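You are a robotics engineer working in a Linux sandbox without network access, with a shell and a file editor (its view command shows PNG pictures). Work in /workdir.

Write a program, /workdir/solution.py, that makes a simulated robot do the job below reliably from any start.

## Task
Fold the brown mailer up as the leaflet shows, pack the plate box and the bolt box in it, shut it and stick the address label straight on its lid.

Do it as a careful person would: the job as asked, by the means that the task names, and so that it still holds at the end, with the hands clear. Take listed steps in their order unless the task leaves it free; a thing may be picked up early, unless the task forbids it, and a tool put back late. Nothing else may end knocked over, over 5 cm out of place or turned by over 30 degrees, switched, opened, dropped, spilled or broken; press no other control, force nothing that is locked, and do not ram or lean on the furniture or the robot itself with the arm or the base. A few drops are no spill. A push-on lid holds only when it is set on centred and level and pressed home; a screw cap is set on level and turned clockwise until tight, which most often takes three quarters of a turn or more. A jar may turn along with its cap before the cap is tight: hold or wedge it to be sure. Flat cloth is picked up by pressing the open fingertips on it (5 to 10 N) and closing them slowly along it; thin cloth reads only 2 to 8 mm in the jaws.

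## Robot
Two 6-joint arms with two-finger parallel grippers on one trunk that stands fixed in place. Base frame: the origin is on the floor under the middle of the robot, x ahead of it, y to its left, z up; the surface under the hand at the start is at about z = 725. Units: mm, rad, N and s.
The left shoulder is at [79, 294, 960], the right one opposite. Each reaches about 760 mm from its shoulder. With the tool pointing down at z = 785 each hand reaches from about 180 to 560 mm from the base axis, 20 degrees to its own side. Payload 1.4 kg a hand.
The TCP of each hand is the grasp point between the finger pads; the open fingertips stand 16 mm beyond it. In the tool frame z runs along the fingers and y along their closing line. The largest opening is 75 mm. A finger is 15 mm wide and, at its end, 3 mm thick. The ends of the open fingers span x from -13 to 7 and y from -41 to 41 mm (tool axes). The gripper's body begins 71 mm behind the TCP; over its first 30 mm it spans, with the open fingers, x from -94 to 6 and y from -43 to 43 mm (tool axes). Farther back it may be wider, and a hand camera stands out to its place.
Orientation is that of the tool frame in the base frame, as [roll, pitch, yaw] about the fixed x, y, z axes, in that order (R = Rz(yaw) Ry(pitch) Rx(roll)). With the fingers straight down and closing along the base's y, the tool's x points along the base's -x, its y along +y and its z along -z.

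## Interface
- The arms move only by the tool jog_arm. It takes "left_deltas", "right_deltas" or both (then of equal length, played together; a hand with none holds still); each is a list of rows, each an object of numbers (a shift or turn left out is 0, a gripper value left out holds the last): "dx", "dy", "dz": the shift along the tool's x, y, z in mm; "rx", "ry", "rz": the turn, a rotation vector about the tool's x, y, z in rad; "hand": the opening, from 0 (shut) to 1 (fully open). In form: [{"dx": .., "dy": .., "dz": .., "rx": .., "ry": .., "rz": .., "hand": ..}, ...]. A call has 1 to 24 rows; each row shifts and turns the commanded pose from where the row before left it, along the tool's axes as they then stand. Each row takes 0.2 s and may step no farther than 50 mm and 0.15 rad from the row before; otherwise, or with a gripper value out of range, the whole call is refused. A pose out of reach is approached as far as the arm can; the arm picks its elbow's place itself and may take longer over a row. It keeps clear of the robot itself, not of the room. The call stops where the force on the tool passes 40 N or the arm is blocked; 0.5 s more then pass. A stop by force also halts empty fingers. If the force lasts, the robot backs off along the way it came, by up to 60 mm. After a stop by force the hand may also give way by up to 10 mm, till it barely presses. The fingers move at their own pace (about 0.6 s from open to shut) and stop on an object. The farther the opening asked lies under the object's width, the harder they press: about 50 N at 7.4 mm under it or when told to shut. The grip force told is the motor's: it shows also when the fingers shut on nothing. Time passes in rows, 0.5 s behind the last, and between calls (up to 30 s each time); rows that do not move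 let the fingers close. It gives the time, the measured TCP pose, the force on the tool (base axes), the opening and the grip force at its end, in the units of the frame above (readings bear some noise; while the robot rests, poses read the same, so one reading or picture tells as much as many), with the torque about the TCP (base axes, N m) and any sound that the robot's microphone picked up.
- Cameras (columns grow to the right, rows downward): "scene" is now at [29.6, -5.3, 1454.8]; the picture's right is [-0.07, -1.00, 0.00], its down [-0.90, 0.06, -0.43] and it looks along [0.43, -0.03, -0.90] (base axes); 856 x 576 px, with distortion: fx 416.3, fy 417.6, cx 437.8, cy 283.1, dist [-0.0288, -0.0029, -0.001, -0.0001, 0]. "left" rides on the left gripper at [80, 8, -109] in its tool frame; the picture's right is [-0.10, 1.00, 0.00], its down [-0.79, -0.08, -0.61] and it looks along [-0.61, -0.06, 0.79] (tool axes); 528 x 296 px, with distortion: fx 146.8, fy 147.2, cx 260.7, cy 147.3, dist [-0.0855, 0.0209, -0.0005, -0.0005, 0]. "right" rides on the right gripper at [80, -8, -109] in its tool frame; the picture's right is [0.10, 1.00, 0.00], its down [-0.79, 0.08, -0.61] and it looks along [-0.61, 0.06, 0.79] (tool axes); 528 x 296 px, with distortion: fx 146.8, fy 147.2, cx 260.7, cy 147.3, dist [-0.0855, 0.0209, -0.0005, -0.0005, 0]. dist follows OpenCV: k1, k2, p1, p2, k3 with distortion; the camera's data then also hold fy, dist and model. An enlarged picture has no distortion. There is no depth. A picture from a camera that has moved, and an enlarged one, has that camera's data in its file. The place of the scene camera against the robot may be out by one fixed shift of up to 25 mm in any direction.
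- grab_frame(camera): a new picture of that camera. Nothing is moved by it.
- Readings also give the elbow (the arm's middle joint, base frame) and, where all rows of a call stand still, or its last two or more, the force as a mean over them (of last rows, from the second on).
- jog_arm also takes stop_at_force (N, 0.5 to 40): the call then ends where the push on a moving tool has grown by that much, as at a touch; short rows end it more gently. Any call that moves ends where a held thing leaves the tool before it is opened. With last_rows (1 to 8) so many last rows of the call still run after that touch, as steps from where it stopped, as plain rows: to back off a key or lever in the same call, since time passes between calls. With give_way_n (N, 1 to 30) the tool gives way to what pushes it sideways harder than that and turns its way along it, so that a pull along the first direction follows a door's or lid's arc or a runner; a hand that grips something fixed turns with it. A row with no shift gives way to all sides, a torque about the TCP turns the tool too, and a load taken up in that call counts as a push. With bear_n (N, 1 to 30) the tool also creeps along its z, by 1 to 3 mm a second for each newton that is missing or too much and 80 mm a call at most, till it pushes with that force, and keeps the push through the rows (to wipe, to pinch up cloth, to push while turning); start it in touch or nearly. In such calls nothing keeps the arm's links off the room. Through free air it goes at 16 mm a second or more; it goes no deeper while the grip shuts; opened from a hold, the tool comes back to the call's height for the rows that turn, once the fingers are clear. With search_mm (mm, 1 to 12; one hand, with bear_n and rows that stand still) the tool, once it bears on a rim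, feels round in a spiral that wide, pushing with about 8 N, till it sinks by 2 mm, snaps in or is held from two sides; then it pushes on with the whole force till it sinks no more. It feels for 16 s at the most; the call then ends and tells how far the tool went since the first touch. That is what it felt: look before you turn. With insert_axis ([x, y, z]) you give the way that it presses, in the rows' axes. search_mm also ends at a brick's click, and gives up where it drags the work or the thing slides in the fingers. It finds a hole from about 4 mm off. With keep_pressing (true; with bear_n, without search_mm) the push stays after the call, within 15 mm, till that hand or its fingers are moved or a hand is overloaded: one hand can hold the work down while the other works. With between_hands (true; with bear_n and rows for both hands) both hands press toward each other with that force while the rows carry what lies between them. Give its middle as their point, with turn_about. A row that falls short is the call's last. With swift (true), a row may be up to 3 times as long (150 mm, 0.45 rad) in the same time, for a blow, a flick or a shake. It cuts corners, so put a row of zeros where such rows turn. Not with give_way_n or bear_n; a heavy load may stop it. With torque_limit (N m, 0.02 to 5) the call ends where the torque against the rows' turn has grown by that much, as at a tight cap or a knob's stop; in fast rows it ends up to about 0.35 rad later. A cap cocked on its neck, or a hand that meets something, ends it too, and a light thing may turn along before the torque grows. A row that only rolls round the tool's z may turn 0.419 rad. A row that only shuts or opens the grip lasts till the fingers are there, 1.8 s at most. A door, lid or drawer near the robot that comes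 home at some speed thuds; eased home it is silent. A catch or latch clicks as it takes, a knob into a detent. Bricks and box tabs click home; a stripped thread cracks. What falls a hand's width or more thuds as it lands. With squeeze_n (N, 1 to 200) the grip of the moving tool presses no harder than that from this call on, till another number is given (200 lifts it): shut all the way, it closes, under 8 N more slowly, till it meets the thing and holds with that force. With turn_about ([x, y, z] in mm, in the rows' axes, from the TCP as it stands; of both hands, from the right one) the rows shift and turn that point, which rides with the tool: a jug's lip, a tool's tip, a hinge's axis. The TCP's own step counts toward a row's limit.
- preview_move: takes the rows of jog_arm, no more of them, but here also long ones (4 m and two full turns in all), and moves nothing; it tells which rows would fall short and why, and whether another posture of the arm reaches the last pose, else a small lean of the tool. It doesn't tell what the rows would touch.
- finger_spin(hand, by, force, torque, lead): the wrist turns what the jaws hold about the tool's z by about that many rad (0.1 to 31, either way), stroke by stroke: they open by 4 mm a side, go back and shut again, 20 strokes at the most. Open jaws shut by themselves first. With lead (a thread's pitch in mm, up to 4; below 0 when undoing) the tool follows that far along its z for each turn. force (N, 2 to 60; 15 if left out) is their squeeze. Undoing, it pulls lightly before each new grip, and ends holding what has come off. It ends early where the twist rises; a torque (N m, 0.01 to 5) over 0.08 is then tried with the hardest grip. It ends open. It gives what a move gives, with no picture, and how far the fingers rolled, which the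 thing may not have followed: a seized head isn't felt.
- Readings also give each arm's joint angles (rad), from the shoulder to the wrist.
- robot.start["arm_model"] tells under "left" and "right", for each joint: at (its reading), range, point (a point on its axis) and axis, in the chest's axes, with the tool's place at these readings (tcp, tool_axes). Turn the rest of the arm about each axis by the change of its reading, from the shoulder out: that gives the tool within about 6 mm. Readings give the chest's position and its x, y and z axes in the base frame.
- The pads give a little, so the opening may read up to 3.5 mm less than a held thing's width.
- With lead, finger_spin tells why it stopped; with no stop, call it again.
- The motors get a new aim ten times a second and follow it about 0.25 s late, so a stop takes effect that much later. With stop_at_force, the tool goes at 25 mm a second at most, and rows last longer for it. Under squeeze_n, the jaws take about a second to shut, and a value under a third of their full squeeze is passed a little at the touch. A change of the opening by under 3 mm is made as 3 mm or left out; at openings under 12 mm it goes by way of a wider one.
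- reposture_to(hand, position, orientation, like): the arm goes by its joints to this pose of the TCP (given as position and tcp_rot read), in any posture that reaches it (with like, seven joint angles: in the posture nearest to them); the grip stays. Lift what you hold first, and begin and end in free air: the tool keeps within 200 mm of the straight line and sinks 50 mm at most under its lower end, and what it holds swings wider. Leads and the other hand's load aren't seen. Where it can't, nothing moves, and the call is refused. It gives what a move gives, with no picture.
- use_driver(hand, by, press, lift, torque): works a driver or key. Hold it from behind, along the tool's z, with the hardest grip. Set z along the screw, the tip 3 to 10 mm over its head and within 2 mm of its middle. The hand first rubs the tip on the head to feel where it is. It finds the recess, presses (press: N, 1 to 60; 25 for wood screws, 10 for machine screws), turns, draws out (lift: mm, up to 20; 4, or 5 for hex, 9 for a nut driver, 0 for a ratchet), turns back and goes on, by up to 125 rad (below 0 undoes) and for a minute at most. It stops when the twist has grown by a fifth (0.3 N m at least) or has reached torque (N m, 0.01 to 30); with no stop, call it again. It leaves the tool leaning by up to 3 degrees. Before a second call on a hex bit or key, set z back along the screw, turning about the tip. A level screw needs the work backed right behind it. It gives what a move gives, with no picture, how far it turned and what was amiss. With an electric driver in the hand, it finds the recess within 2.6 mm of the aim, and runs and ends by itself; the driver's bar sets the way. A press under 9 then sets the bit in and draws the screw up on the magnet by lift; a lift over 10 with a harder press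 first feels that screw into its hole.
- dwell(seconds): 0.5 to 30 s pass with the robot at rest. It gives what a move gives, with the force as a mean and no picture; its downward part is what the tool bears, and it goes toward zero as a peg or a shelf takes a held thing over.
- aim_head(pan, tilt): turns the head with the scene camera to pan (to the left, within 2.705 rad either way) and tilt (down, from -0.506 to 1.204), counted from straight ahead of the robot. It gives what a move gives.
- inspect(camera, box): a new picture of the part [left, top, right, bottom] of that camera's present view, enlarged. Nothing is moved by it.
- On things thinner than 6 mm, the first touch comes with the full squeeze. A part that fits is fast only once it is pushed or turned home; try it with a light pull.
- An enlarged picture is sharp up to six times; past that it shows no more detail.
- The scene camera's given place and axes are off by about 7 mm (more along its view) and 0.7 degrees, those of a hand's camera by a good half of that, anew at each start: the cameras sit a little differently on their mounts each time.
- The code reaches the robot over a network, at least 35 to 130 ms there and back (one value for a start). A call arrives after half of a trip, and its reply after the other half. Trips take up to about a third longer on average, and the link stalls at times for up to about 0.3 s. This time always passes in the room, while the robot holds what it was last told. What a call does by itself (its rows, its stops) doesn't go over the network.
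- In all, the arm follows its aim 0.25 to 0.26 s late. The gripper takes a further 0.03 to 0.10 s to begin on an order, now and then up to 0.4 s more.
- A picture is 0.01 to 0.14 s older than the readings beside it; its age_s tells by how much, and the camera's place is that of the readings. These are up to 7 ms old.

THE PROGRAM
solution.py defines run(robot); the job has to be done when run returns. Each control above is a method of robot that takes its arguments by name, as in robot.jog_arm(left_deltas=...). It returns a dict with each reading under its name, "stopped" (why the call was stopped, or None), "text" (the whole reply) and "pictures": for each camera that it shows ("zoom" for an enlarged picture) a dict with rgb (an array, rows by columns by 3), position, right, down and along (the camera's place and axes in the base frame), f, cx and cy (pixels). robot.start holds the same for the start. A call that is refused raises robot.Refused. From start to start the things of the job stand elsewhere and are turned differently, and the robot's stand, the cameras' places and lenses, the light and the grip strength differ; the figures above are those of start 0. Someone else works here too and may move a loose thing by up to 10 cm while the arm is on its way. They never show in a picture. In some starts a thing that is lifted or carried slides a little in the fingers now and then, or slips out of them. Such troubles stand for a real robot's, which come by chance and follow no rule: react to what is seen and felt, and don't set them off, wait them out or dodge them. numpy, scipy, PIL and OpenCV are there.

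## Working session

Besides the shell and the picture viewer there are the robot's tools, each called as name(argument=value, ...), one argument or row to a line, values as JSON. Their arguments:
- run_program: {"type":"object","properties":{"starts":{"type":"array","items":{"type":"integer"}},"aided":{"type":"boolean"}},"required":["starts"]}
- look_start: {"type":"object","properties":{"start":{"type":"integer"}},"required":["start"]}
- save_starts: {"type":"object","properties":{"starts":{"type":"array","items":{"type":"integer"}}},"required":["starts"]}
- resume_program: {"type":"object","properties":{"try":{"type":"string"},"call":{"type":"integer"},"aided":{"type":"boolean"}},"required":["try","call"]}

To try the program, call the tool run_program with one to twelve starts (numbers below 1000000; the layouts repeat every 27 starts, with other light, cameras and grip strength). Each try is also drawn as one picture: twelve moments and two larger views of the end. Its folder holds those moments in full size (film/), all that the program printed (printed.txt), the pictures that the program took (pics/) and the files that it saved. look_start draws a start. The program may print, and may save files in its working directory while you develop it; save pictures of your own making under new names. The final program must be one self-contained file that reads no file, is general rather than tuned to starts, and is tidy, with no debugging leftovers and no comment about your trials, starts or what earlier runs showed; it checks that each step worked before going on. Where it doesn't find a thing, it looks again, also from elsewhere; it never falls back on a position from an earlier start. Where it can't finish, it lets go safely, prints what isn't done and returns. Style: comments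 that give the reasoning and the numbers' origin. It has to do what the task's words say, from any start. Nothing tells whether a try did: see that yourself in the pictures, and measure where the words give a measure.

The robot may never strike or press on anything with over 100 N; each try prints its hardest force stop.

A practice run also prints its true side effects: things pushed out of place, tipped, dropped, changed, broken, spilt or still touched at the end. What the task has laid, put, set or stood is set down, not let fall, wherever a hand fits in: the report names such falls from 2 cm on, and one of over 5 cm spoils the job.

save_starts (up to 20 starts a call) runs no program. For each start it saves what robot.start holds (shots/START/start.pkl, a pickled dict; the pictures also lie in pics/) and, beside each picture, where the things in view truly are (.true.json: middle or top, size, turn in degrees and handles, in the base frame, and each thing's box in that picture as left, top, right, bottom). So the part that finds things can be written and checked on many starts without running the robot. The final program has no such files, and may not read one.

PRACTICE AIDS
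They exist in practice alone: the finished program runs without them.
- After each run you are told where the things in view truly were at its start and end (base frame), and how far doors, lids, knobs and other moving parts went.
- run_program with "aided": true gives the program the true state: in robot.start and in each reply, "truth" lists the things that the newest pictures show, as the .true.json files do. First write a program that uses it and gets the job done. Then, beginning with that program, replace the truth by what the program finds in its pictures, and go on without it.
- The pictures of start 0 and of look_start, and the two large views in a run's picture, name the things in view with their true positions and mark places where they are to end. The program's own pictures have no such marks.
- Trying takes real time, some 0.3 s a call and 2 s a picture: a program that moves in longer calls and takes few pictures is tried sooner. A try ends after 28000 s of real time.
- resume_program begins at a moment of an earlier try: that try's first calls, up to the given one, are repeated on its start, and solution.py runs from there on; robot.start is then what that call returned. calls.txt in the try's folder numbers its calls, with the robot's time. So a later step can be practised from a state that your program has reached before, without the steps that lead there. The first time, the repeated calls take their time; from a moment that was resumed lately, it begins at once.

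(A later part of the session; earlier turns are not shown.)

```bash
cd /workdir; sed -n 156,270p runs/138_start117/log.txt | grep -v travel | cut -c1-200; ls runs/138_start117 | head -60 | tr '\n' ' '
```

```text
   holder right score 16 at [73.  0.  3.] z [-4.  0. -9.] x [-9.  0.  4.]
   approach 0.91
609s stopped in row 12 (left hand): the force on the tool passed its limit at 40 N (the readings are from after the stop); the commanded pose is now the measured one
   reset left
   reset right
   look share 0.92 moved [2. 9.] -2.6
      true/seen front=13/12 Linner=-0/10! Ltop=0/-9! | err [ 8. -3.] -0.5
   look share 0.91 moved [0. 1.] 0.0
      true/seen Linner=-0/10! Ltop=0/-9! | err [ 8. -2.] -0.5
== 684s front wall stand RETRY
   arranged [456. -80.] 305 worth [ 24. -75.]
   holder right score 15 at [73.  0.  3.] z [-4.  0. -9.] x [-9.  0.  4.]
   approach 0.92
716s stopped in row 12 (right hand): the force on the tool passed its limit at 40 N (the readings are from after the stop); the commanded pose is now the measured one
   reset left
   reset right
   look share 0.94 moved [ 1. 14.] -2.3
      true/seen front=7/8 Linner=-0/10! Ltop=0/-10! | err [ 8. -3.] 0.1
   look share 0.91 moved [0. 2.] 0.0
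      true/seen Linner=-0/9! Ltop=0/-10! | err [ 9. -2.] 0.2
== 862s front wall stand RETRY
   arrange from [470. -72.] 303 worth [-96.] to [380. -80.] -85 worth 13
   route cost 62 space 8
   slide 6 of 6 left 20 [-75. 147.] [ 5.  0. -9.] right 25 [149. -41.] [  0.   0. -10.]
   approach 0.93
   approach 0.91
   slid miss [-3.  1.  0.] bias [ 3. -1.  0.] miss [ 0. -1.  0.] bias [1. 1. 0.]
   look share 0.94 moved [ 6. 15.] 1.3
      true/seen Linner=-0/9! Ltop=0/-10! | err [ 8. -2.] -0.4
   arrange from [395. -84.] 277 worth [-4.] to [380. -80.] -85 worth 13
   route cost 26 space 6
   slide 3 of 3 left 25 [-86. -40.] [  0.   0. -10.] right 20 [ 75. 221.] [ 5.  0. -9.]
   approach 0.89
   approach 0.88
   slid miss [-5. -1.  0.] bias [0. 1. 0.] miss [ 1. -3. -0.] bias [3. 0. 0.]
   look share 0.94 moved [-0. 11.] 0.2
      true/seen Linner=-0/9! Ltop=0/-10! | err [ 9. -2.] -0.4
   arranged [391. -79.] 276 worth [8.]
   holder left score 18 at [-76.   0.   3.] z [ 4. -2. -9.] x [ 8. -5.  4.]
   approach 0.94
   look share 0.92 moved [0. 1.] 0.1
      true/seen front=23/22 Linner=-0/9! Ltop=0/-10! | err [10. -2.] -0.4
   arrange from [392. -79.] 276 worth [-105.  -21.] to [365. -93.] -125 worth 26
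   route cost 38 space 4
   slide 7 of 7 left 25 [-86. -40.] [  0.   0. -10.] right 20 [ 75. 221.] [ 5.  0. -9.]
   approach 0.82
   approach 0.83
   slid miss [2. 3. 0.] bias [2. 3. 0.] miss [-0. -3.  0.] bias [-0. -1.  0.]
   look share 0.94 moved [3. 9.] 8.1
      true/seen | err [ 8. -2.] -0.6
   arranged [ 370. -101.] 243 worth [ 19. -66.]
   holder right score 22 at [59. 25.  3.] z [ -0.  -0. -10.] x [ -0. -10.   0.]
   approach 0.93
   look share 0.88 moved [-4. 12.] -6.7
      true/seen front=56/56 | err [ 8. -1.] -0.3
== 1106s front wall stand RETRY
   arranged [ 383. -102.] 237 worth [  16. -157.]
   holder right score 19 at [59. 25.  3.] z [ -0.  -0. -10.] x [ -0. -10.   0.]
   approach 0.81
   look share 0.87 moved [-0.  1.] -0.1
      true/seen | err [ 8. -1.] -0.4
== 1155s front wall stand RETRY
   arranged [ 383. -102.] 237 worth [  15. -161.]
   holder right score 19 at [59. 25.  3.] z [ -0.  -0. -10.] x [ -0. -10.   0.]
   approach 0.83
   look share 0.89 moved [ 0. -0.] -0.0
      true/seen | err [ 8. -1.] -0.4
== 1204s front wall stand RETRY
   arranged [ 383. -102.] 237 worth [  15. -160.]
   holder right score 19 at [59. 25.  3.] z [ -0.  -0. -10.] x [ -0. -10.   0.]
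   approach 0.79
   look share 0.89 moved [ 0. -0.] -0.0
      true/seen | err [ 8. -1.] -0.5
CRASH GiveUp('the front wall does not stand') run:2990 persist:2666 fold_walls:2715 ensure:2650
SNAP 12 1253s crash: Rinner=17 front=56 | [375.0, -101.0, 726.0] yaw -123 tilt 0 | plate [-266. -147.    9.] -56.0 t0 | bolt  [-336. -302.    8.] 40.0 t0 | addre [320. 174.  74.] 46.0 t0
calls.txt film film.png front_wall_stand_266.pkl left_side_come_off_the_74.pkl log.txt look01.pkl look02.pkl look03.pkl look04.pkl look05.pkl look06.pkl look07.pkl look08.pkl look09.pkl look10.pkl look11.pkl look12.pkl look13.pkl look14.pkl look15.pkl look16.pkl look17.pkl look18.pkl look19.pkl look20.pkl look21.pkl look22.pkl look23.pkl look24.pkl look25.pkl look26.pkl marks.txt pics printed.txt right_side_come_off_th_178.pkl solution.py strip0.jpg strip1.jpg verbose.txt 
```

```bash
cd /workdir; W=230 ./V 138_start117 'holder right score 19|holder right score 2[0-9] at .59. 25' 75
```

```text
 holder right score 19 at [59 25 3] z [-0 -0 -10] x [-0 -10 0]
 approach 0.81
1120 stand r[-1 1 10] 
1122 stand r[-1 0 23] 
1124 fold_front l e[-1 -3 0] F[-0 -1 1] w40/0 r[-1 -1 22] 
1126 track l e[0 30 22] F[0 -3 -0] w40/2 r[-1 4 21] | front=95
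1128 track l e[0 44 28] F[0 -1 -1] w40/0 r[1 4 24] | front=68
1129 track l e[-3 56 31] F[-0 -2 -0] w40/0 r[-1 3 22] | front=56
1130 track l e[-4 53 23] F[1 -2 1] w40/0 r[-2 4 20] 
1131 track l e[-5 48 14] F[0 -3 0] w40/0 r[-0 2 22] 
1132 track l e[-6 41 5] F[1 -2 1] w40/0 r[1 3 21] 
1133 track l e[-6 35 -3] F[0 2 -1] w40/0 r[-1 2 21] 
1134 track l e[-7 26 -9] F[-0 -2 0] w40/0 r[0 2 22] 
1145 fold_front l e[-1 -1 -3] F[-1 3 -1] w40/0 r[0 0 22] 
1147 let_go r e[2 -2 -3] F[-0 0 -0] w63/0 
 look share 0.87 moved [-0 1] -0.1
 true/seen | err [8 -1] -0.4
== 1155s front wall stand RETRY
 arranged [383 -102] 237 worth [ 15 -161]
 holder right score 19 at [59 25 3] z [-0 -0 -10] x [-0 -10 0]
 approach 0.83
1170 stand r[1 0 10] 
1171 stand r[0 -1 23] 
1173 fold_front l e[-1 -3 0] F[-0 -1 1] w40/0 r[-1 0 22] 
1176 track l e[0 37 28] F[-0 -1 -1] w40/0 r[0 3 23] | front=70
1177 track l e[-2 58 40] F[-0 -1 0] w40/0 r[1 4 22] | front=56
1178 track l e[-3 55 32] F[1 -2 0] w40/0 r[1 4 24] 
1179 track l e[-5 52 24] F[1 -3 0] w40/0 r[1 5 21] 
1180 track l e[-5 47 16] F[1 -2 -1] w40/0 r[1 4 22] 
1181 track l e[-5 41 5] F[0 -3 1] w40/0 r[-1 2 24] 
1182 track l e[-7 34 -4] F[1 -4 0] w40/0 r[-2 4 23] 
1183 track l e[-8 25 -8] F[1 1 -0] w40/0 r[-1 3 22] 
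1194 fold_front l e[-1 -3 -3] F[0 -0 -1] w40/0 r[1 0 24] 
1196 let_go r e[1 -2 -3] F[0 -0 -1] w63/0 
 look share 0.89 moved [0 -0] -0.0
 true/seen | err [8 -1] -0.4
== 1204s front wall stand RETRY
 arranged [383 -102] 237 worth [ 15 -160]
 holder right score 19 at [59 25 3] z [-0 -0 -10] x [-0 -10 0]
 approach 0.79
1218 stand r[-1 1 11] 
1220 stand r[-0 0 23] 
1222 fold_front l e[-0 -4 0] F[1 -0 -1] w40/0 r[-1 -0 22] 
1224 track l e[0 32 25] F[-0 -4 1] w40/1 r[-0 3 22] | front=96
1226 track l e[-2 58 40] F[-1 -1 1] w40/0 r[-3 4 21] | front=56
1227 track l e[-2 55 31] F[1 -2 1] w40/0 r[-0 6 24] 
1228 track l e[-4 51 23] F[1 -2 1] w40/0 r[-0 3 21] 
1229 track l e[-6 47 15] F[-0 -2 1] w40/0 r[-1 3 22] 
1230 track l e[-7 40 6] F[1 -2 1] w40/0 r[1 3 23] 
1231 track l e[-7 34 -3] F[1 -1 1] w40/0 r[0 2 22] 
1232 track l e[-6 24 -9] F[-0 -4 0] w40/0 r[-2 3 24] 
1243 fold_front l e[-1 -3 -3] F[0 -0 -0] w40/0 r[2 -1 23] 
1245 let_go r e[1 -1 -4] F[-1 -0 -0] w63/0 
 look share 0.89 moved [0 -0] -0.0
 true/seen | err [8 -1] -0.5
CRASH GiveUp('the front wall does not stand') run:2990 persist:2666 fold_walls:2715 ensure:2650
SNAP 12 1253s crash: Rinner=17 front=56 | [375.0, -101.0, 726.0] yaw -123 tilt 0 | plate [-266 -147 9] -56.0 t0 | bolt [-336 -302 8] 40.0 t0 | addre [320 174 74] 46.0 t0
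END real 1382s cpu 128s sim 1253s calls 610
```

```bash
cd /workdir; W=230 ./V 138_start117 'holder right score 22 at .59' 22; for s in 109 110 111 113 115 119 121 122 127 128 131; do echo "-- $s"; grep -E "fold_front|track" runs/138_start$s/verbose.txt | awk '/fold_front/{n++} n==1||n==2' | head -10 | sed -E 's/^([0-9]+)s ([a-z_]+):[0-9]+/\1 \2/; s/ +/ /g' | cut -c1-140 | tail -4; done
```

```text
 holder right score 22 at [59 25 3] z [-0 -0 -10] x [-0 -10 0]
 approach 0.93
1072 stand r[-1 -1 9] 
1074 stand r[-1 0 22] 
1076 fold_front l e[0 -0 1] F[0 -1 -1] w40/0 r[-1 0 21] 
1078 track l e[2 7 5] F[-2 -4 -2] w40/2 r[1 2 22] | front=45
1079 track l e[1 13 8] F[-0 -4 -4] w40/2 r[-1 3 23] | front=59
1080 track l e[-1 14 6] F[0 -5 -3] w40/2 r[0 3 21] | front=64 M[364 -99 727]-117
1081 track l e[-5 16 3] F[-1 -3 -2] w40/2 r[-3 3 21] | front=71 M[367 -99 727]-119
1082 track l e[-10 16 0] F[-2 -5 -1] w40/2 r[-2 3 22] | front=75 M[373 -100 727]-122
1083 track l e[-10 14 -1] F[-0 -6 0] w40/2 r[-2 2 21] | front=83
1084 track l e[-8 7 -5] F[-1 -8 2] w40/2 r[-2 2 23] | front=90
1085 track l e[-6 -1 -3] F[-2 -2 2] w40/2 r[-2 3 22] | front=98
1097 fold_front l e[-1 -1 -4] F[-0 -1 0] w40/0 r[-1 -0 23] | front=56
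1099 let_go r e[1 -2 -3] F[0 1 -2] w63/0 
 look share 0.88 moved [-4 12] -6.7
 true/seen front=56/56 | err [8 -1] -0.3
== 1106s front wall stand RETRY
 arranged [383 -102] 237 worth [ 16 -157]
 holder right score 19 at [59 25 3] z [-0 -0 -10] x [-0 -10 0]
 approach 0.81
1120 stand r[-1 1 10] 
-- 109
604 track l e[-3 7 -1] F[-1 -6 2] w40/2 r e[-0 -2 -2] F[1 3 20] w62/0 | front=102
604 track l e[-3 8 -2] F[1 -6 1] w40/2 r e[-0 -2 -2] F[2 3 22] w62/0 | front=119
606 track l e[-2 6 -2] F[0 -4 3] w40/1 r e[-1 -1 -2] F[4 1 21] w62/0 | front=133
617 fold_front l e[-0 -2 -4] F[1 0 -1] w40/0 r e[-1 -0 -2] F[1 -0 23] w62/0 | front=79
-- 110
803 track l e[1 -6 -4] F[1 5 22] w62/0 r e[2 9 -0] F[0 -5 0] w40/2 | front=96
804 track l e[2 -6 -4] F[1 3 23] w62/0 r e[2 10 -0] F[-0 -4 1] w40/2 | front=113
805 track l e[1 -5 -4] F[-0 4 23] w62/0 r e[1 10 -1] F[1 -3 3] w40/1 | front=128
816 fold_front l e[1 -1 -2] F[1 -1 22] w62/0 r e[1 -0 -4] F[1 -0 -1] w40/0 | front=76
-- 111
624 track l e[-2 -3 -3] F[1 3 22] w62/0 r e[-0 9 -1] F[-1 -5 -1] w40/2 | front=104
625 track l e[-1 -2 -2] F[-2 2 22] w62/0 r e[-0 9 -2] F[-0 -5 1] w40/2 | front=120
626 track l e[-1 -2 -2] F[0 3 23] w62/0 r e[0 7 -3] F[-0 -6 4] w40/1 | front=134
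638 fold_front l e[-1 -0 -2] F[-1 1 23] w62/0 r e[-1 -1 -3] F[0 0 -0] w40/0 | front=79
-- 113
464 track l e[-1 -5 -2] F[1 3 22] w62/0 r e[0 9 -1] F[1 -7 0] w40/2 | front=106
465 track l e[-1 -4 -2] F[0 3 21] w62/0 r e[0 9 -2] F[0 -7 1] w40/2 | front=122
466 track l e[-1 -3 -2] F[2 2 23] w62/0 r e[0 6 -3] F[1 -5 4] w40/2 | front=134
477 fold_front l e[-0 -0 -1] F[-1 1 23] w62/0 r e[3 0 -2] F[1 -1 -2] w40/0 | front=79
-- 115
345 track l e[-0 -2 -3] F[-1 3 21] w62/0 r e[1 8 -1] F[-1 -7 -0] w40/2 | front=106
346 track l e[-0 -1 -3] F[-0 3 24] w62/0 r e[1 9 -3] F[1 -6 2] w40/2 | front=124
347 track l e[0 -1 -3] F[1 2 20] w62/0 r e[0 6 -3] F[-0 -7 3] w40/2 | front=134
358 fold_front l e[-1 1 -3] F[-1 1 22] w62/0 r e[1 -3 -4] F[0 1 -1] w40/0 | front=79
-- 119
401 track l e[1 -3 -4] F[1 3 20] w62/0 r e[0 10 0] F[-1 -5 1] w41/2 | front=102
402 track l e[1 -2 -4] F[0 3 21] w62/0 r e[0 10 -1] F[1 -5 2] w40/2 | front=118
403 track l e[1 -1 -3] F[1 1 21] w62/0 r e[1 8 -1] F[0 -5 3] w40/1 | front=132
414 fold_front l e[1 0 -3] F[-0 -0 21] w62/0 r e[2 0 -4] F[0 0 -1] w40/0 | front=78
-- 121
530 track l e[1 -1 -3] F[1 3 21] w61/0 r e[6 11 2] F[2 -8 -0] w40/2 | front=88
531 track l e[1 -1 -3] F[2 2 20] w61/0 r e[5 11 4] F[-0 -5 2] w40/1 | front=104
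532 track l e[1 1 -2] F[1 3 20] w61/0 r e[3 14 4] F[-0 -1 4] w40/1 | front=126
543 fold_front l e[1 2 -2] F[-0 -1 21] w61/0 r e[0 -1 -2] F[-1 0 -2] w40/0 | front=74
-- 122
392 track l e[-0 -4 -3] F[1 3 21] w62/0 r e[-0 8 -0] F[0 -6 -1] w41/2 | front=102
393 track l e[0 -2 -3] F[1 3 19] w62/0 r e[-0 9 -1] F[-0 -5 2] w40/2 | front=119
394 track l e[1 -1 -2] F[2 3 21] w62/0 r e[-1 8 -2] F[-3 -3 3] w40/2 | front=133
405 fold_front l e[-1 0 -2] F[0 -0 22] w62/0 r e[0 -1 -5] F[1 0 -1] w40/0 | front=78
-- 127
335 track l e[-0 5 -1] F[1 -5 1] w40/2 r e[-1 -4 -4] F[-1 4 20] w62/0 | front=105
336 track l e[-0 4 -1] F[0 -5 -0] w40/2 r e[-1 -3 -4] F[-3 5 21] w62/0 | front=122
337 track l e[-0 1 -1] F[0 -6 4] w40/2 r e[-1 -2 -3] F[-0 1 21] w62/0 | front=134
349 fold_front l e[-1 -2 -6] F[-1 -0 -1] w40/0 r e[0 -0 -3] F[-1 -1 22] w62/0 | front=79
-- 128
650 track l e[-1 7 -0] F[-1 -6 2] w40/2 r e[1 -2 -2] F[1 4 23] w62/0 | front=105
651 track l e[-0 6 -1] F[0 -6 3] w40/2 r e[1 -2 -2] F[0 3 22] w62/0 | front=121
652 track l e[-0 4 -0] F[0 -3 3] w40/2 r e[1 -1 -2] F[-0 1 22] w62/0 | front=134
664 fold_front l e[0 -2 -2] F[1 1 -1] w40/0 r e[2 1 -2] F[1 -1 23] w62/0 | front=79
-- 131
671 track l e[1 -2 -4] F[2 3 21] w62/0 r e[1 9 -0] F[0 -7 -1] w40/2 | front=106
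672 track l e[1 -1 -4] F[2 2 20] w62/0 r e[0 9 -2] F[1 -7 2] w40/2 | front=121
673 track l e[1 -1 -4] F[2 3 20] w62/0 r e[0 7 -2] F[-0 -4 3] w40/1 | front=134
684 fold_front l e[-1 1 -3] F[1 0 22] w62/0 r e[1 -1 -6] F[1 1 -0] w40/0 | front=79
```

```bash
cd /workdir; cat devlayer.py | head -150; cat whole.py; cat build.sh
```

```text
# ================= development layer =================
import os, sys, json, pickle, time
sys.path.insert(0, '/workdir')
import dev
from dev import log
np.set_printoptions(precision=0, suppress=True, linewidth=200)
Job.dry = 'DRY' in os.environ
TRUTH = {}
SHORT = {'front wall': 'front', 'back wall': 'back', 'outer wall': 'outer', 'wall top': 'top', 'inner wall': 'inner', 'lid wing': 'wing', 'tuck flap': 'tuck'}
def pname(n):
    n = n.replace('brown mailer ', '')
    for a, b in SHORT.items(): n = n.replace(a, b)
    return n
def sname(n): return pname(n).replace('left ', 'L').replace('right ', 'R').replace('front ear', 'fe').replace('back ear', 'be')
class Counted:
    def __init__(s, robot): s._r = robot; s.n = 0; s.start = robot.start; s.Refused = robot.Refused; s.take(robot.start)
    def take(s, r):
        for t in r.get('truth') or []: TRUTH[t['name']] = t
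        if r.get('truth'): LAST[0] = r['truth']
        if 'zoom' in (r.get('pictures') or {}): PICS[0] = r['pictures']['zoom']
    def __getattr__(s, k):
        f = getattr(s._r, k)
        def g(*a, **kw):
            r = f(*a, **kw); s.n += 1; s.take(r); return r
        return g
VERB = [0]; SEEN = {}
def vlog(*a):
    with open('verbose.txt', 'a') as f: print(re.sub(r' +', ' ', ' '.join(map(str, a)).replace('. ', ' ').replace('.]', ']').replace('[ ', '[')), file=f)
def log(*a): dev.log(*a); vlog(*a)
def moved():
    out = [f"{sname(n)}={t['now']:.0f}" for n, t in sorted(TRUTH.items()) if 'now' in t and abs(t['now'] - SEEN.get(n, 0)) > 1.5 and not SEEN.update({n: t['now']})]
    t = TRUTH.get('brown mailer')
    if t:
        v = np.r_[t['centre'], 2 * t['yaw']]
        if np.abs(v - SEEN.get('m', 0)).max() > 2.5: SEEN['m'] = v; out.append(f"M{np.array(t['centre'])}{t['yaw']:.0f}")
    return '| ' + ' '.join(out) if out else ''
_jog = Rig.call
def jog(s, control, **kw):
    _jog(s, control, **kw); r = s.reading
    if control != 'jog_arm' and 'click' not in r['text']: return
    extra = [l for l in r['text'].split('\n') if l and not l.startswith(('left_', 'right_', 'chest', 'time', 'head', 'left joints', 'right joints'))]
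    extra = [e for e in extra if not e.startswith('stops so far')]
    if extra: log(f"{r['time_s']:.0f}s", *[e[:200] for e in extra])
    if r.get('stopped') and 'held thing' not in r['stopped']:
        vlog('   STOP', *[f"{h[0]} F{s.force(h)} T{np.array(r[h + '_wrist_torque']) * 10} q{np.degrees(r[h + '_joint angles'])} m{s.margin(h, *s.pose(h)):.2f}" for h in HANDS], str({k: v for k, v in kw.items() if 'deltas' not in k}))
Rig.call = jog
_go = Rig.go
def go(s, paths, **kw):
    ln = sys._getframe(1); ln = ln.f_back if ln.f_code.co_name in ('play', 'touch', 'press') else ln
    where = f"{ln.f_code.co_name}:{ln.f_lineno}"
    if Job.dry:
        for h, path in paths.items():
            path = path if isinstance(path, list) else [path]
            m = s.margin(h, *stack(path)).min()
            cm = [s.arms[h].command(a) for a in path]
            mc = s.margin(h, np.array([c[0] for c in cm]), np.array([c[1] for c in cm])).min()
            g = min(gap(arm_balls(s.arms[h], *c, a.opening or 0), arm_balls(s.arms[OTHER[h]], *s.commanded[OTHER[h]], s.opening(OTHER[h]))) for a, c in zip(path, cm)) if h == list(paths)[0] else 99
            if min(m, mc) < 0.08 or g < 15: log('WARN', where, h, f'margin {m:.2f} cmd {mc:.2f} gap {g:.0f}')
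    if Job.dry and JOB.mailer is not None and ln.f_code.co_name != 'travel':
        for h, path in paths.items():
            if h == JOB.holding: continue
            path = path if isinstance(path, list) else [path]
            for a in path:
                c, r = s.balls(h, a, a.opening if a.opening is not None else s.opening(h)); far = np.linalg.norm(c - a.point, axis=1) > 50
                for n, cloud in JOB.things.items():
                    d = (cKDTree(cloud).query(c)[0] - r).min()
                    if d < 10: log('NEAR', where, h, n, f'{d:.0f}', JOB.mailer.local(a.point))
                for n in PANELS:
                    d = (cKDTree(JOB.mailer(card_points(JOB.angles, [n]))).query(c[far])[0] - r[far]).min()
                    if d < 6: log('NEAR', where, h, n, f'{d:.0f}', JOB.mailer.local(a.point))
    _go(s, paths, **kw)
    if not Job.dry and JOB.mailer is not None:
        vlog(f"{s.reading['time_s']:.0f}s {where}", *[f"{h[0]} e{JOB.mailer.R.T @ (s.tip(h, s.aims[h].at) - s.aims[h].point)} F{JOB.mailer.R.T @ s.force(h)} w{s.opening(h):.0f}/{s.reading[h + '_gripper_force']:.0f}" + (f" lag{s.commanded[h][0] - s.read(h)[0]}{np.degrees(rotvec(s.commanded[h][1] @ s.read(h)[1].T))} q{np.degrees(s.reading[h + '_joint angles'])}" if VERB[0] > 1 else '') for h in HANDS if h in paths or h == JOB.holding], moved())
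Rig.go = go
def note(s, *t): log('  ', *t)
Job.note = note
STRIP = []; DEC = [0]; ONLY = ['']
def addstrip(rgb, tag):
    im = cv2.resize(np.ascontiguousarray(rgb[:, :, ::-1]), (480, 323), interpolation=cv2.INTER_AREA)
    im = (255 * (im / 255.) ** 0.7).astype('uint8'); cv2.putText(im, f'{len(STRIP)} {tag}', (5, 22), 0, 0.7, (0, 255, 255), 2); STRIP.append(im)
    k = (len(STRIP) - 1) // 12 * 12; L = STRIP[k:]; L = L + [im * 0] * (-len(L) % 4)
    cv2.imwrite(f'strip{k // 12}.jpg', np.vstack([np.hstack(L[i:i + 4]) for i in range(0, len(L), 4)]))
def snap(s, tag='', at=(0, 0, 50), half=120, cam='scene', box=None):
    if s.dry: return
    if cam == 'scene':
        if not hasattr(s, '_scene'): s._scene = s.robot.grab_frame(camera='scene')['pictures']['scene']
        u, v = dev.project(s._scene, s.mailer(*at))[0]; hv = half * 576 / 856
        u = np.clip(u, half, 856 - half); v = np.clip(v, hv, 575 - hv); box = [u - half, v - hv, u + half, v + hv]
    r = s.robot.inspect(camera=cam, box=[int(b) for b in box]) if box is not None else s.robot.grab_frame(camera=cam)
    addstrip(r['pictures']['zoom' if box is not None else cam]['rgb'], tag); tr = r.get('truth') or []
    log(f"SNAP {len(STRIP) - 1} {s.rig.reading['time_s']:.0f}s {tag}:", *sorted(f"{sname(t['name'])}={t['now']:.{DEC[0]}f}" for t in tr if 'now' in t and abs(t['now']) > 1.5 and re.search(ONLY[0], t['name'])),
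        *[f"| {t['centre']} yaw {t['yaw']:.0f} tilt {t['tilt']}" for t in tr if t['name'] == 'brown mailer'],
        *[f"| {t['name'][:5]} {Frame(TRUTH['brown mailer']['centre'], TRUTH['brown mailer']['yaw']).local(t['centre'])} {wrap(2 * (t['yaw'] - TRUTH['brown mailer']['yaw'])) / 2:.1f} t{t.get('tilt')}" for t in tr if t['name'] in WATCH])
WATCH = []
Job.snap = snap
def block(centre, yaw, size):
    g = np.meshgrid(*[np.linspace(-a / 2, a / 2, int(a / 12) + 2) for a in size])
    return Frame(centre, yaw)(np.stack(g, -1).reshape(-1, 3))
def true_look(s, fresh=True):
    if s.dry and s.mailer is not None: return
    if fresh and not s.dry: s.robot.grab_frame(camera='scene')
    t = TRUTH['brown mailer']; s.mailer = Frame([*t['centre'][:2], 725.], t['yaw'])
    for k in ('plate box', 'bolt box'):
        if k in TRUTH: t = TRUTH[k]; s.things[k] = block(t['centre'], t['yaw'], t['size'])
    if 'address label' in TRUTH and 'feeder' not in s.things:
        t = TRUTH['address label']; f = Frame([*t['centre'][:2], 762], t['yaw'])
        s.things['feeder'] = np.vstack([block(f(0, 46, 0), f.yaw, (120, 118, 75)), block(f(0, 0, 38), f.yaw, (90, 75, 1))])
    for n, t in TRUTH.items():
        if 'now' in t: s.angles[pname(n)] = t['now']
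def shift(job, hand, spot, goal, n=8):
    a = job.mailer
    job.slide(hand, spot, [Frame(a.origin + (goal.origin - a.origin) * t, a.yaw + wrap(goal.yaw - a.yaw) * t) for t in np.linspace(0, 1, n)[1:]])
def begin(robot, state=None):
    global JOB
    robot = Counted(robot); robot.start = dict(robot.start)
    if 'arm_model' not in robot.start: robot.start['arm_model'] = pickle.load(open('/workdir/shots/0/start.pkl', 'rb'))['arm_model']
    if 'scene' not in robot.start.get('pictures', {}) or 'left' not in robot.start['pictures']: robot.start['pictures'] = pickle.load(open('/workdir/shots/0/start.pkl', 'rb'))['pictures']
    JOB = job = Job(robot); job.base_calls = 0; job.gauge = None
    if state:
        d = pickle.load(open(state, 'rb'))
        job.rig.commanded = d['cmd']; job.rig.aims = {h: Aim(*a) for h, a in d['aims'].items()}; job.mailer = Frame(*d['mailer']); job.angles = d['angles']; job.things = d['things']; job.blocks = {k: Block(*v) for k, v in d.get('blocks', {}).items()}; job.base_calls = d['n']; job.holding = d.get('holding'); job.edge = d.get('edge', 0); job.packed = d.get('packed', set()); job.tried = d.get("tried", []); job.locked = d.get('locked', {h for h in HANDS if job.bent(f'{h} outer', f'{h} top', f'{h} inner') > 250})
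        for h, e in d.get('errors', {}).items(): job.rig.arms[h].errors = e
        job.scene_error = d.get('scene_error', job.scene_error); job.scene = d.get('scene', job.scene); job.rig.mounts = d.get('mounts', job.rig.mounts); job.gauge = d.get('gauge')
        for k, v in d['truth'].items(): TRUTH.setdefault(k, v)
        if Job.dry: robot._r.set(d['cmd'], d['open'])
    return job
def mark(job, name, quiet=False):
    n = job.base_calls + job.robot.n
    pickle.dump(dict(cmd=job.rig.commanded, aims={h: (a.point, a.R, a.opening, a.force, a.at) for h, a in job.rig.aims.items()}, mailer=(job.mailer.origin, job.mailer.yaw),
                     angles=job.angles, things=job.things, blocks={k: (b.centre, b.R, b.size) for k, b in job.blocks.items()}, n=n, holding=job.holding, edge=job.edge, packed=job.packed, tried=job.tried, locked=job.locked, errors={h: job.rig.arms[h].errors for h in HANDS}, scene_error=job.scene_error, scene=job.scene, mounts=job.rig.mounts, gauge=job.gauge, truth=TRUTH, open={h: job.rig.opening(h) for h in HANDS}), open(f'{name}_{n}.pkl', 'wb'))
    open('marks.txt', 'a').write(f'{name} {n}\n')
def overlay(job, view, card, tag=''):
    im = np.ascontiguousarray(view.rgb.astype('uint8')); k = 960 / im.shape[1]; im = cv2.resize(im, None, fx=k, fy=k, interpolation=cv2.INTER_CUBIC)
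    keep, points, pixels, normals, on = card.rim(view)
    for p, o in zip(pixels, on): cv2.circle(im, tuple(np.round(((p + .5) * k - .5) * 8).astype(int)), 12, (0, 0, 255) if o else (255, 0, 0), -1, cv2.LINE_AA, 3)
    addstrip(im, tag)
LOOKS = [0]
def shown(job, view, card, doubts):
    T = {pname(t['name']): t['now'] for t in LAST[0] if 'now' in t}
    if SHOW[0] > 1 or (SHOW[0] and doubts): overlay(job, view, card, job.what)
    log('      true/seen', *[f"{sname(n)}={T[n]:.0f}/{card.angles[n]:.0f}{'!' if abs(T[n] - card.angles[n]) > 9 else ''}" for n in sorted(T) if abs(T[n] - job.told.get(n, 0)) > 2.5 or abs(T[n] - card.angles[n]) > 9],
        *[f"| err {card.frame.origin[:2] - t['centre'][:2]} {wrap(card.frame.yaw - t['yaw']):.1f}" for t in LAST[0] if t['name'] == 'brown mailer'])
    job.told = {**job.told, **T}; LOOKS[0] += 1
    pickle.dump(dict(png=cv2.imencode('.png', PICS[0]['rgb'])[1], pic={k: v for k, v in PICS[0].items() if k != 'rgb'}, balls=view.balls, error=job.scene_error, mailer=(job.mailer.origin, job.mailer.yaw),
                     prior=job.angles, doubts=doubts, truth=T, what=job.what, place=[(t['centre'], t['yaw']) for t in LAST[0] if t['name'] == 'brown mailer']), open(f'look{LOOKS[0]:02d}.pkl', 'wb'))
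Job.told = {}; Job.what = ''; PICS = [None]
def begun(job, what, count):
    job.what = re.sub('^the | is not| does not', '', what)[:22]
    log(f"== {job.rig.reading['time_s']:.0f}s {job.what}{' RETRY' * bool(count)}")
@guarded
def run(robot):
    job = begin(robot); TRACE[0] = 0; WATCH[:] = ['plate box', 'bolt box', 'address label']
    for step in (job.get_ready, job.fold_walls, lambda: job.fold_side('left'), lambda: job.fold_side('right'), job.pack_boxes, job.shut, job.label):
        job.persist(step)
    job.finish()
    job.snap('done')
#!/bin/bash
# ./build.sh exp.py : core + dev layer + experiment -> solution.py
cd /workdir; cat src/[a-y]_*.py > core.py
if [ -n "$1" ]; then cat core.py devlayer.py $1 > solution.py; else cat core.py src/z_*.py > solution.py; fi
```

```bash
cd /workdir; grep -v -E "travel|approach|true/seen" runs/138_start121/log.txt | awk '/back wall stand/{f=1} f' | cut -c1-170 | head -130
```

```text
== 688s back wall stand
   arrange from [387. 187.] -65 worth [-320. -320. -320.] to [325.  93.] -79 worth 10
   route cost 32 space 5
   slide 7 of 7 left 25 [-75. 147.] [  0.   0. -10.] right 16 [149. -41.] [  0.   3. -10.]
   slid miss [  5. -10.   0.] bias [  5. -11.   0.] miss [ 2. -4.  0.] bias [ 1. -6.  0.]
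   look share 0.87 moved [-23.   5.] 2.7
   arrange from [326. 117.] -77 worth [-253. -125. -211.] to [325.  93.] -79 worth 10
   route cost 13 space 2
   slide 3 of 3 left 25 [-75. 147.] [  0.   0. -10.] right 21 [149. -41.] [  0.   0. -10.]
   slid miss [  6. -10.   0.] bias [  6. -10.   0.] miss [  4. -11.   0.] bias [  3. -10.   0.]
   look share 0.88 moved [-16.  -5.] 1.7
   arrange from [317. 109.] -78 worth [-172.  -36. -116.] to [325.  93.] -79 worth 10
   route cost 13 space 2
   slide 3 of 3 left 25 [-75. 147.] [  0.   0. -10.] right 23 [149. -41.] [  0.   0. -10.]
   slid miss [ 7. -8.  0.] bias [ 6. -8.  0.] miss [ 4. -7.  0.] bias [ 4. -7.  0.]
   look share 0.90 moved [-14.  -8.] 1.2
   arrange from [315. 105.] -78 worth [-142.   -9. -308.] to [325.  93.] -79 worth 10
   route cost 13 space 2
   slide 3 of 3 left 25 [-75. 147.] [  0.   0. -10.] right 23 [149. -41.] [  0.   0. -10.]
   slid miss [ 4. -6.  0.] bias [ 5. -6.  0.] miss [ 3. -5.  0.] bias [ 3. -5.  0.]
   look share 0.91 moved [-13.  -8.] 0.9
   arrange from [315. 104.] -78 worth [-136.   -3. -300.] to [325.  93.] -79 worth 10
   route cost 13 space 2
   slide 3 of 3 left 25 [-75. 147.] [  0.   0. -10.] right 23 [149. -41.] [  0.   0. -10.]
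   slid miss [ 6. -8.  0.] bias [ 7. -8.  0.] miss [ 3. -4.  0.] bias [ 3. -5.  0.]
   look share 0.91 moved [-12.  -8.] 0.4
   arrange from [315. 103.] -79 worth [-133.   -2. -294.] to [325.  93.] -79 worth 10
   route cost 13 space 3
   slide 3 of 3 left 25 [-75. 147.] [  0.   0. -10.] right 23 [149. -41.] [  0.   0. -10.]
   slid miss [ 6. -7.  0.] bias [ 7. -7.  0.] miss [ 4. -6.  0.] bias [ 4. -5.  0.]
   look share 0.91 moved [-11.  -8.] 0.1
   arrange from [315. 103.] -79 worth [-131.   -1. -289.] to [325.  93.] -79 worth 10
   route cost 13 space 3
   slide 3 of 3 left 25 [-75. 147.] [  0.   0. -10.] right 23 [149. -41.] [  0.   0. -10.]
   slid miss [ 7. -8.  0.] bias [ 7. -8.  0.] miss [ 3. -5.  0.] bias [ 4. -5.  0.]
   look share 0.92 moved [-11.  -8.] 0.3
   arranged [315. 103.] -79 worth [-131.   -0. -292.]
   holder left score 12 at [-92.   0.   3.] z [  2.   0. -10.] x [10.  0.  2.]
   reset right
999s stopped in row 1 (right hand): the arm was blocked (hand on something outside); the commanded pose is now the measured one
   BLOCKED the back wall does not stand: stopped in row 1 (right hand): the arm was blocked (hand on something outside); the commanded pose is now the measured one
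   reset right
   reset left
   look share 0.92 moved [-0. -1.] -0.0
== 1034s back wall stand RETRY
   arranged [314. 103.] -79 worth [17. 17. 17.]
   holder right score 14 at [ 74. -12.   3.] z [ -2.  -1. -10.] x [-8. -5.  2.]
   look share 0.89 moved [ 0. -0.] -0.0
   arrange from [314. 103.] -79 worth [-264.] to [350. -40.] -98 worth 5
   route cost 200 space 3
   slide 7 of 8 left 25 [-75. 147.] [  0.   0. -10.] right 18 [149. -41.] [  0.   0. -10.]
   slid miss [-2.  0.  0.] bias [ 2. -1.  0.] miss [-2. -2.  0.] bias [-1.  0.  0.]
   look share 0.86 moved [-1. -0.] 1.7
   arrange from [330. 101.] -94 worth [-93.] to [350. -40.] -98 worth 5
   route cost 212 space 3
   slide 7 of 8 left 25 [-75. 147.] [  0.   0. -10.] right 17 [149. -41.] [  0.   0. -10.]
   slid miss [ 1. -2.  0.] bias [ 2. -1.  0.] miss [ 1. -3.  0.] bias [ 1. -1.  0.]
   look share 0.88 moved [-1. -1.] 0.2
   arrange from [331. 101.] -97 worth [-142.] to [350. -40.] -98 worth 5
   route cost 219 space 3
   slide 7 of 8 left 15 [-86. -40.] [  0.   0. -10.] right 20 [ 75. 221.] [ 5.  0. -9.]
   slid miss [ 0. -1.  0.] bias [ 1. -2.  0.] miss [ 1. -3.  0.] bias [ 1. -2.  0.]
   look share 0.86 moved [-2.  2.] 0.6
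   arrange from [334. 102.] -97 worth [-144.] to [350. -40.] -98 worth 5
   route cost 224 space 3
   slide 7 of 8 left 19 [-86. -40.] [  0.   0. -10.] right 20 [ 75. 221.] [ 5.  0. -9.]
   slid miss [ 1. -1.  0.] bias [ 1. -2.  0.] miss [ 1. -3.  0.] bias [ 1. -2.  0.]
   look share 0.87 moved [-1.  1.] 0.8
   arrange from [334. 101.] -97 worth [-138.] to [350. -40.] -98 worth 5
   route cost 224 space 3
   slide 7 of 8 left 19 [-86. -40.] [  0.   0. -10.] right 20 [ 75. 221.] [ 5.  0. -9.]
   slid miss [ 1. -1.  0.] bias [ 1. -2.  0.] miss [ 1. -3.  0.] bias [ 1. -2.  0.]
   look share 0.87 moved [-0.  2.] 1.0
   arrange from [335. 100.] -97 worth [-131.] to [350. -40.] -98 worth 5
   route cost 224 space 3
   slide 7 of 8 left 19 [-86. -40.] [  0.   0. -10.] right 20 [ 75. 221.] [ 5.  0. -9.]
   slid miss [-0.  3.  0.] bias [ 1. -1.  0.] miss [-0. -1.  0.] bias [ 1. -1.  0.]
   look share 0.87 moved [1. 2.] 0.9
   arrange from [335.  99.] -97 worth [-126.] to [350. -40.] -98 worth 5
   route cost 227 space 3
   slide 7 of 8 left 19 [-86. -40.] [  0.   0. -10.] right 20 [ 75. 221.] [ 5.  0. -9.]
   slid miss [ 1. -1.  0.] bias [ 1. -2.  0.] miss [ 1. -3.  0.] bias [ 1. -3.  0.]
   look share 0.88 moved [-2.  1.] 1.0
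   arrange from [334. 101.] -97 worth [-134.] to [350. -40.] -98 worth 5
   route cost 222 space 3
   slide 7 of 8 left 19 [-86. -40.] [  0.   0. -10.] right 20 [ 75. 221.] [ 5.  0. -9.]
   slid miss [0. 2. 0.] bias [ 1. -1.  0.] miss [ 0. -1.  0.] bias [ 1. -2.  0.]
   look share 0.87 moved [-1.  2.] 0.8
   arrange from [335. 101.] -97 worth [-137.] to [350. -40.] -98 worth 5
   route cost 225 space 3
   slide 7 of 8 left 19 [-86. -40.] [  0.   0. -10.] right 20 [ 75. 221.] [ 5.  0. -9.]
   slid miss [ 1. -1.  0.] bias [ 1. -2.  0.] miss [ 1. -3.  0.] bias [ 1. -3.  0.]
   look share 0.86 moved [-3.  2.] 0.9
   arrange from [335. 102.] -97 worth [-139.] to [350. -40.] -98 worth 5
   route cost 222 space 3
   slide 7 of 8 left 19 [-86. -40.] [  0.   0. -10.] right 20 [ 75. 221.] [ 5.  0. -9.]
   slid miss [ 1. -0.  0.] bias [ 1. -2.  0.] miss [ 1. -2.  0.] bias [ 1. -2.  0.]
   look share 0.88 moved [-2.  1.] 1.1
   arrange from [334. 102.] -97 worth [-135.] to [350. -40.] -98 worth 5
   route cost 221 space 3
   slide 7 of 8 left 19 [-86. -40.] [  0.   0. -10.] right 20 [ 75. 221.] [ 5.  0. -9.]
   slid miss [ 1. -1.  0.] bias [ 1. -2.  0.] miss [ 1. -3.  0.] bias [ 1. -3.  0.]
   look share 0.87 moved [-3.  2.] 0.9
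   arrange from [335. 103.] -97 worth [-141.] to [350. -40.] -98 worth 5
   route cost 221 space 3
   slide 7 of 8 left 19 [-86. -40.] [  0.   0. -10.] right 20 [ 75. 221.] [ 5.  0. -9.]
   slid miss [ 1. -0.  0.] bias [ 1. -2.  0.] miss [ 0. -2.  0.] bias [ 1. -3.  0.]
   look share 0.87 moved [-2.  2.] 1.2
   arranged [335. 102.] -97 worth [-141.]
   BLOCKED the back wall does not stand: there is no room
   look share 0.87 moved [-0. -0.] 0.0
== 1583s back wall stand RETRY
   arrange from [335. 102.] -97 worth [-217. -186. -226.] to [350.  80.] -66 worth 9
   route cost 56 space 5
   slide 6 of 6 left 25 [-75. 147.] [  0.   0. -10.] right 17 [149. -41.] [  0.   0. -10.]
   slid miss [ 10. -16.   0.] bias [  9. -15.   0.] miss [  1. -24.   0.] bias [  3. -21.   0.]
   look share 0.88 moved [-44.  -2.] -6.0
   arrange from [330. 119.] -72 worth [-125.  -66. -156.] to [350.  80.] -66 worth 9
   route cost 44 space 3
   slide 4 of 4 left 25 [-75. 147.] [  0.   0. -10.] right 19 [149. -41.] [  0.   0. -10.]
   slid miss [  6. -14.   0.] bias [  5. -14.   0.] miss [ -0. -25.   0.] bias [  1. -22.   0.]
   look share 0.84 moved [-45.   3.] -0.8
   arrange from [334. 122.] -67 worth [-195. -115. -297.] to [350.  80.] -66 worth 9
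   route cost 44 space 3
   slide 4 of 4 left 25 [-75. 147.] [  0.   0. -10.] right 20 [149. -41.] [  0.   0. -10.]
   slid miss [  3. -16.   0.] bias [  4. -18.   0.] miss [  0. -24.   0.] bias [  1. -21.   0.]
   look share 0.90 moved [-45.   7.] 0.1
   arrange from [338. 124.] -66 worth [-105. -142. -320.] to [350.  80.] -66 worth 9
   route cost 45 space 3
   slide 4 of 4 left 25 [-75. 146.] [  0.   0. -10.] right 20 [149. -41.] [  0.   0. -10.]
```

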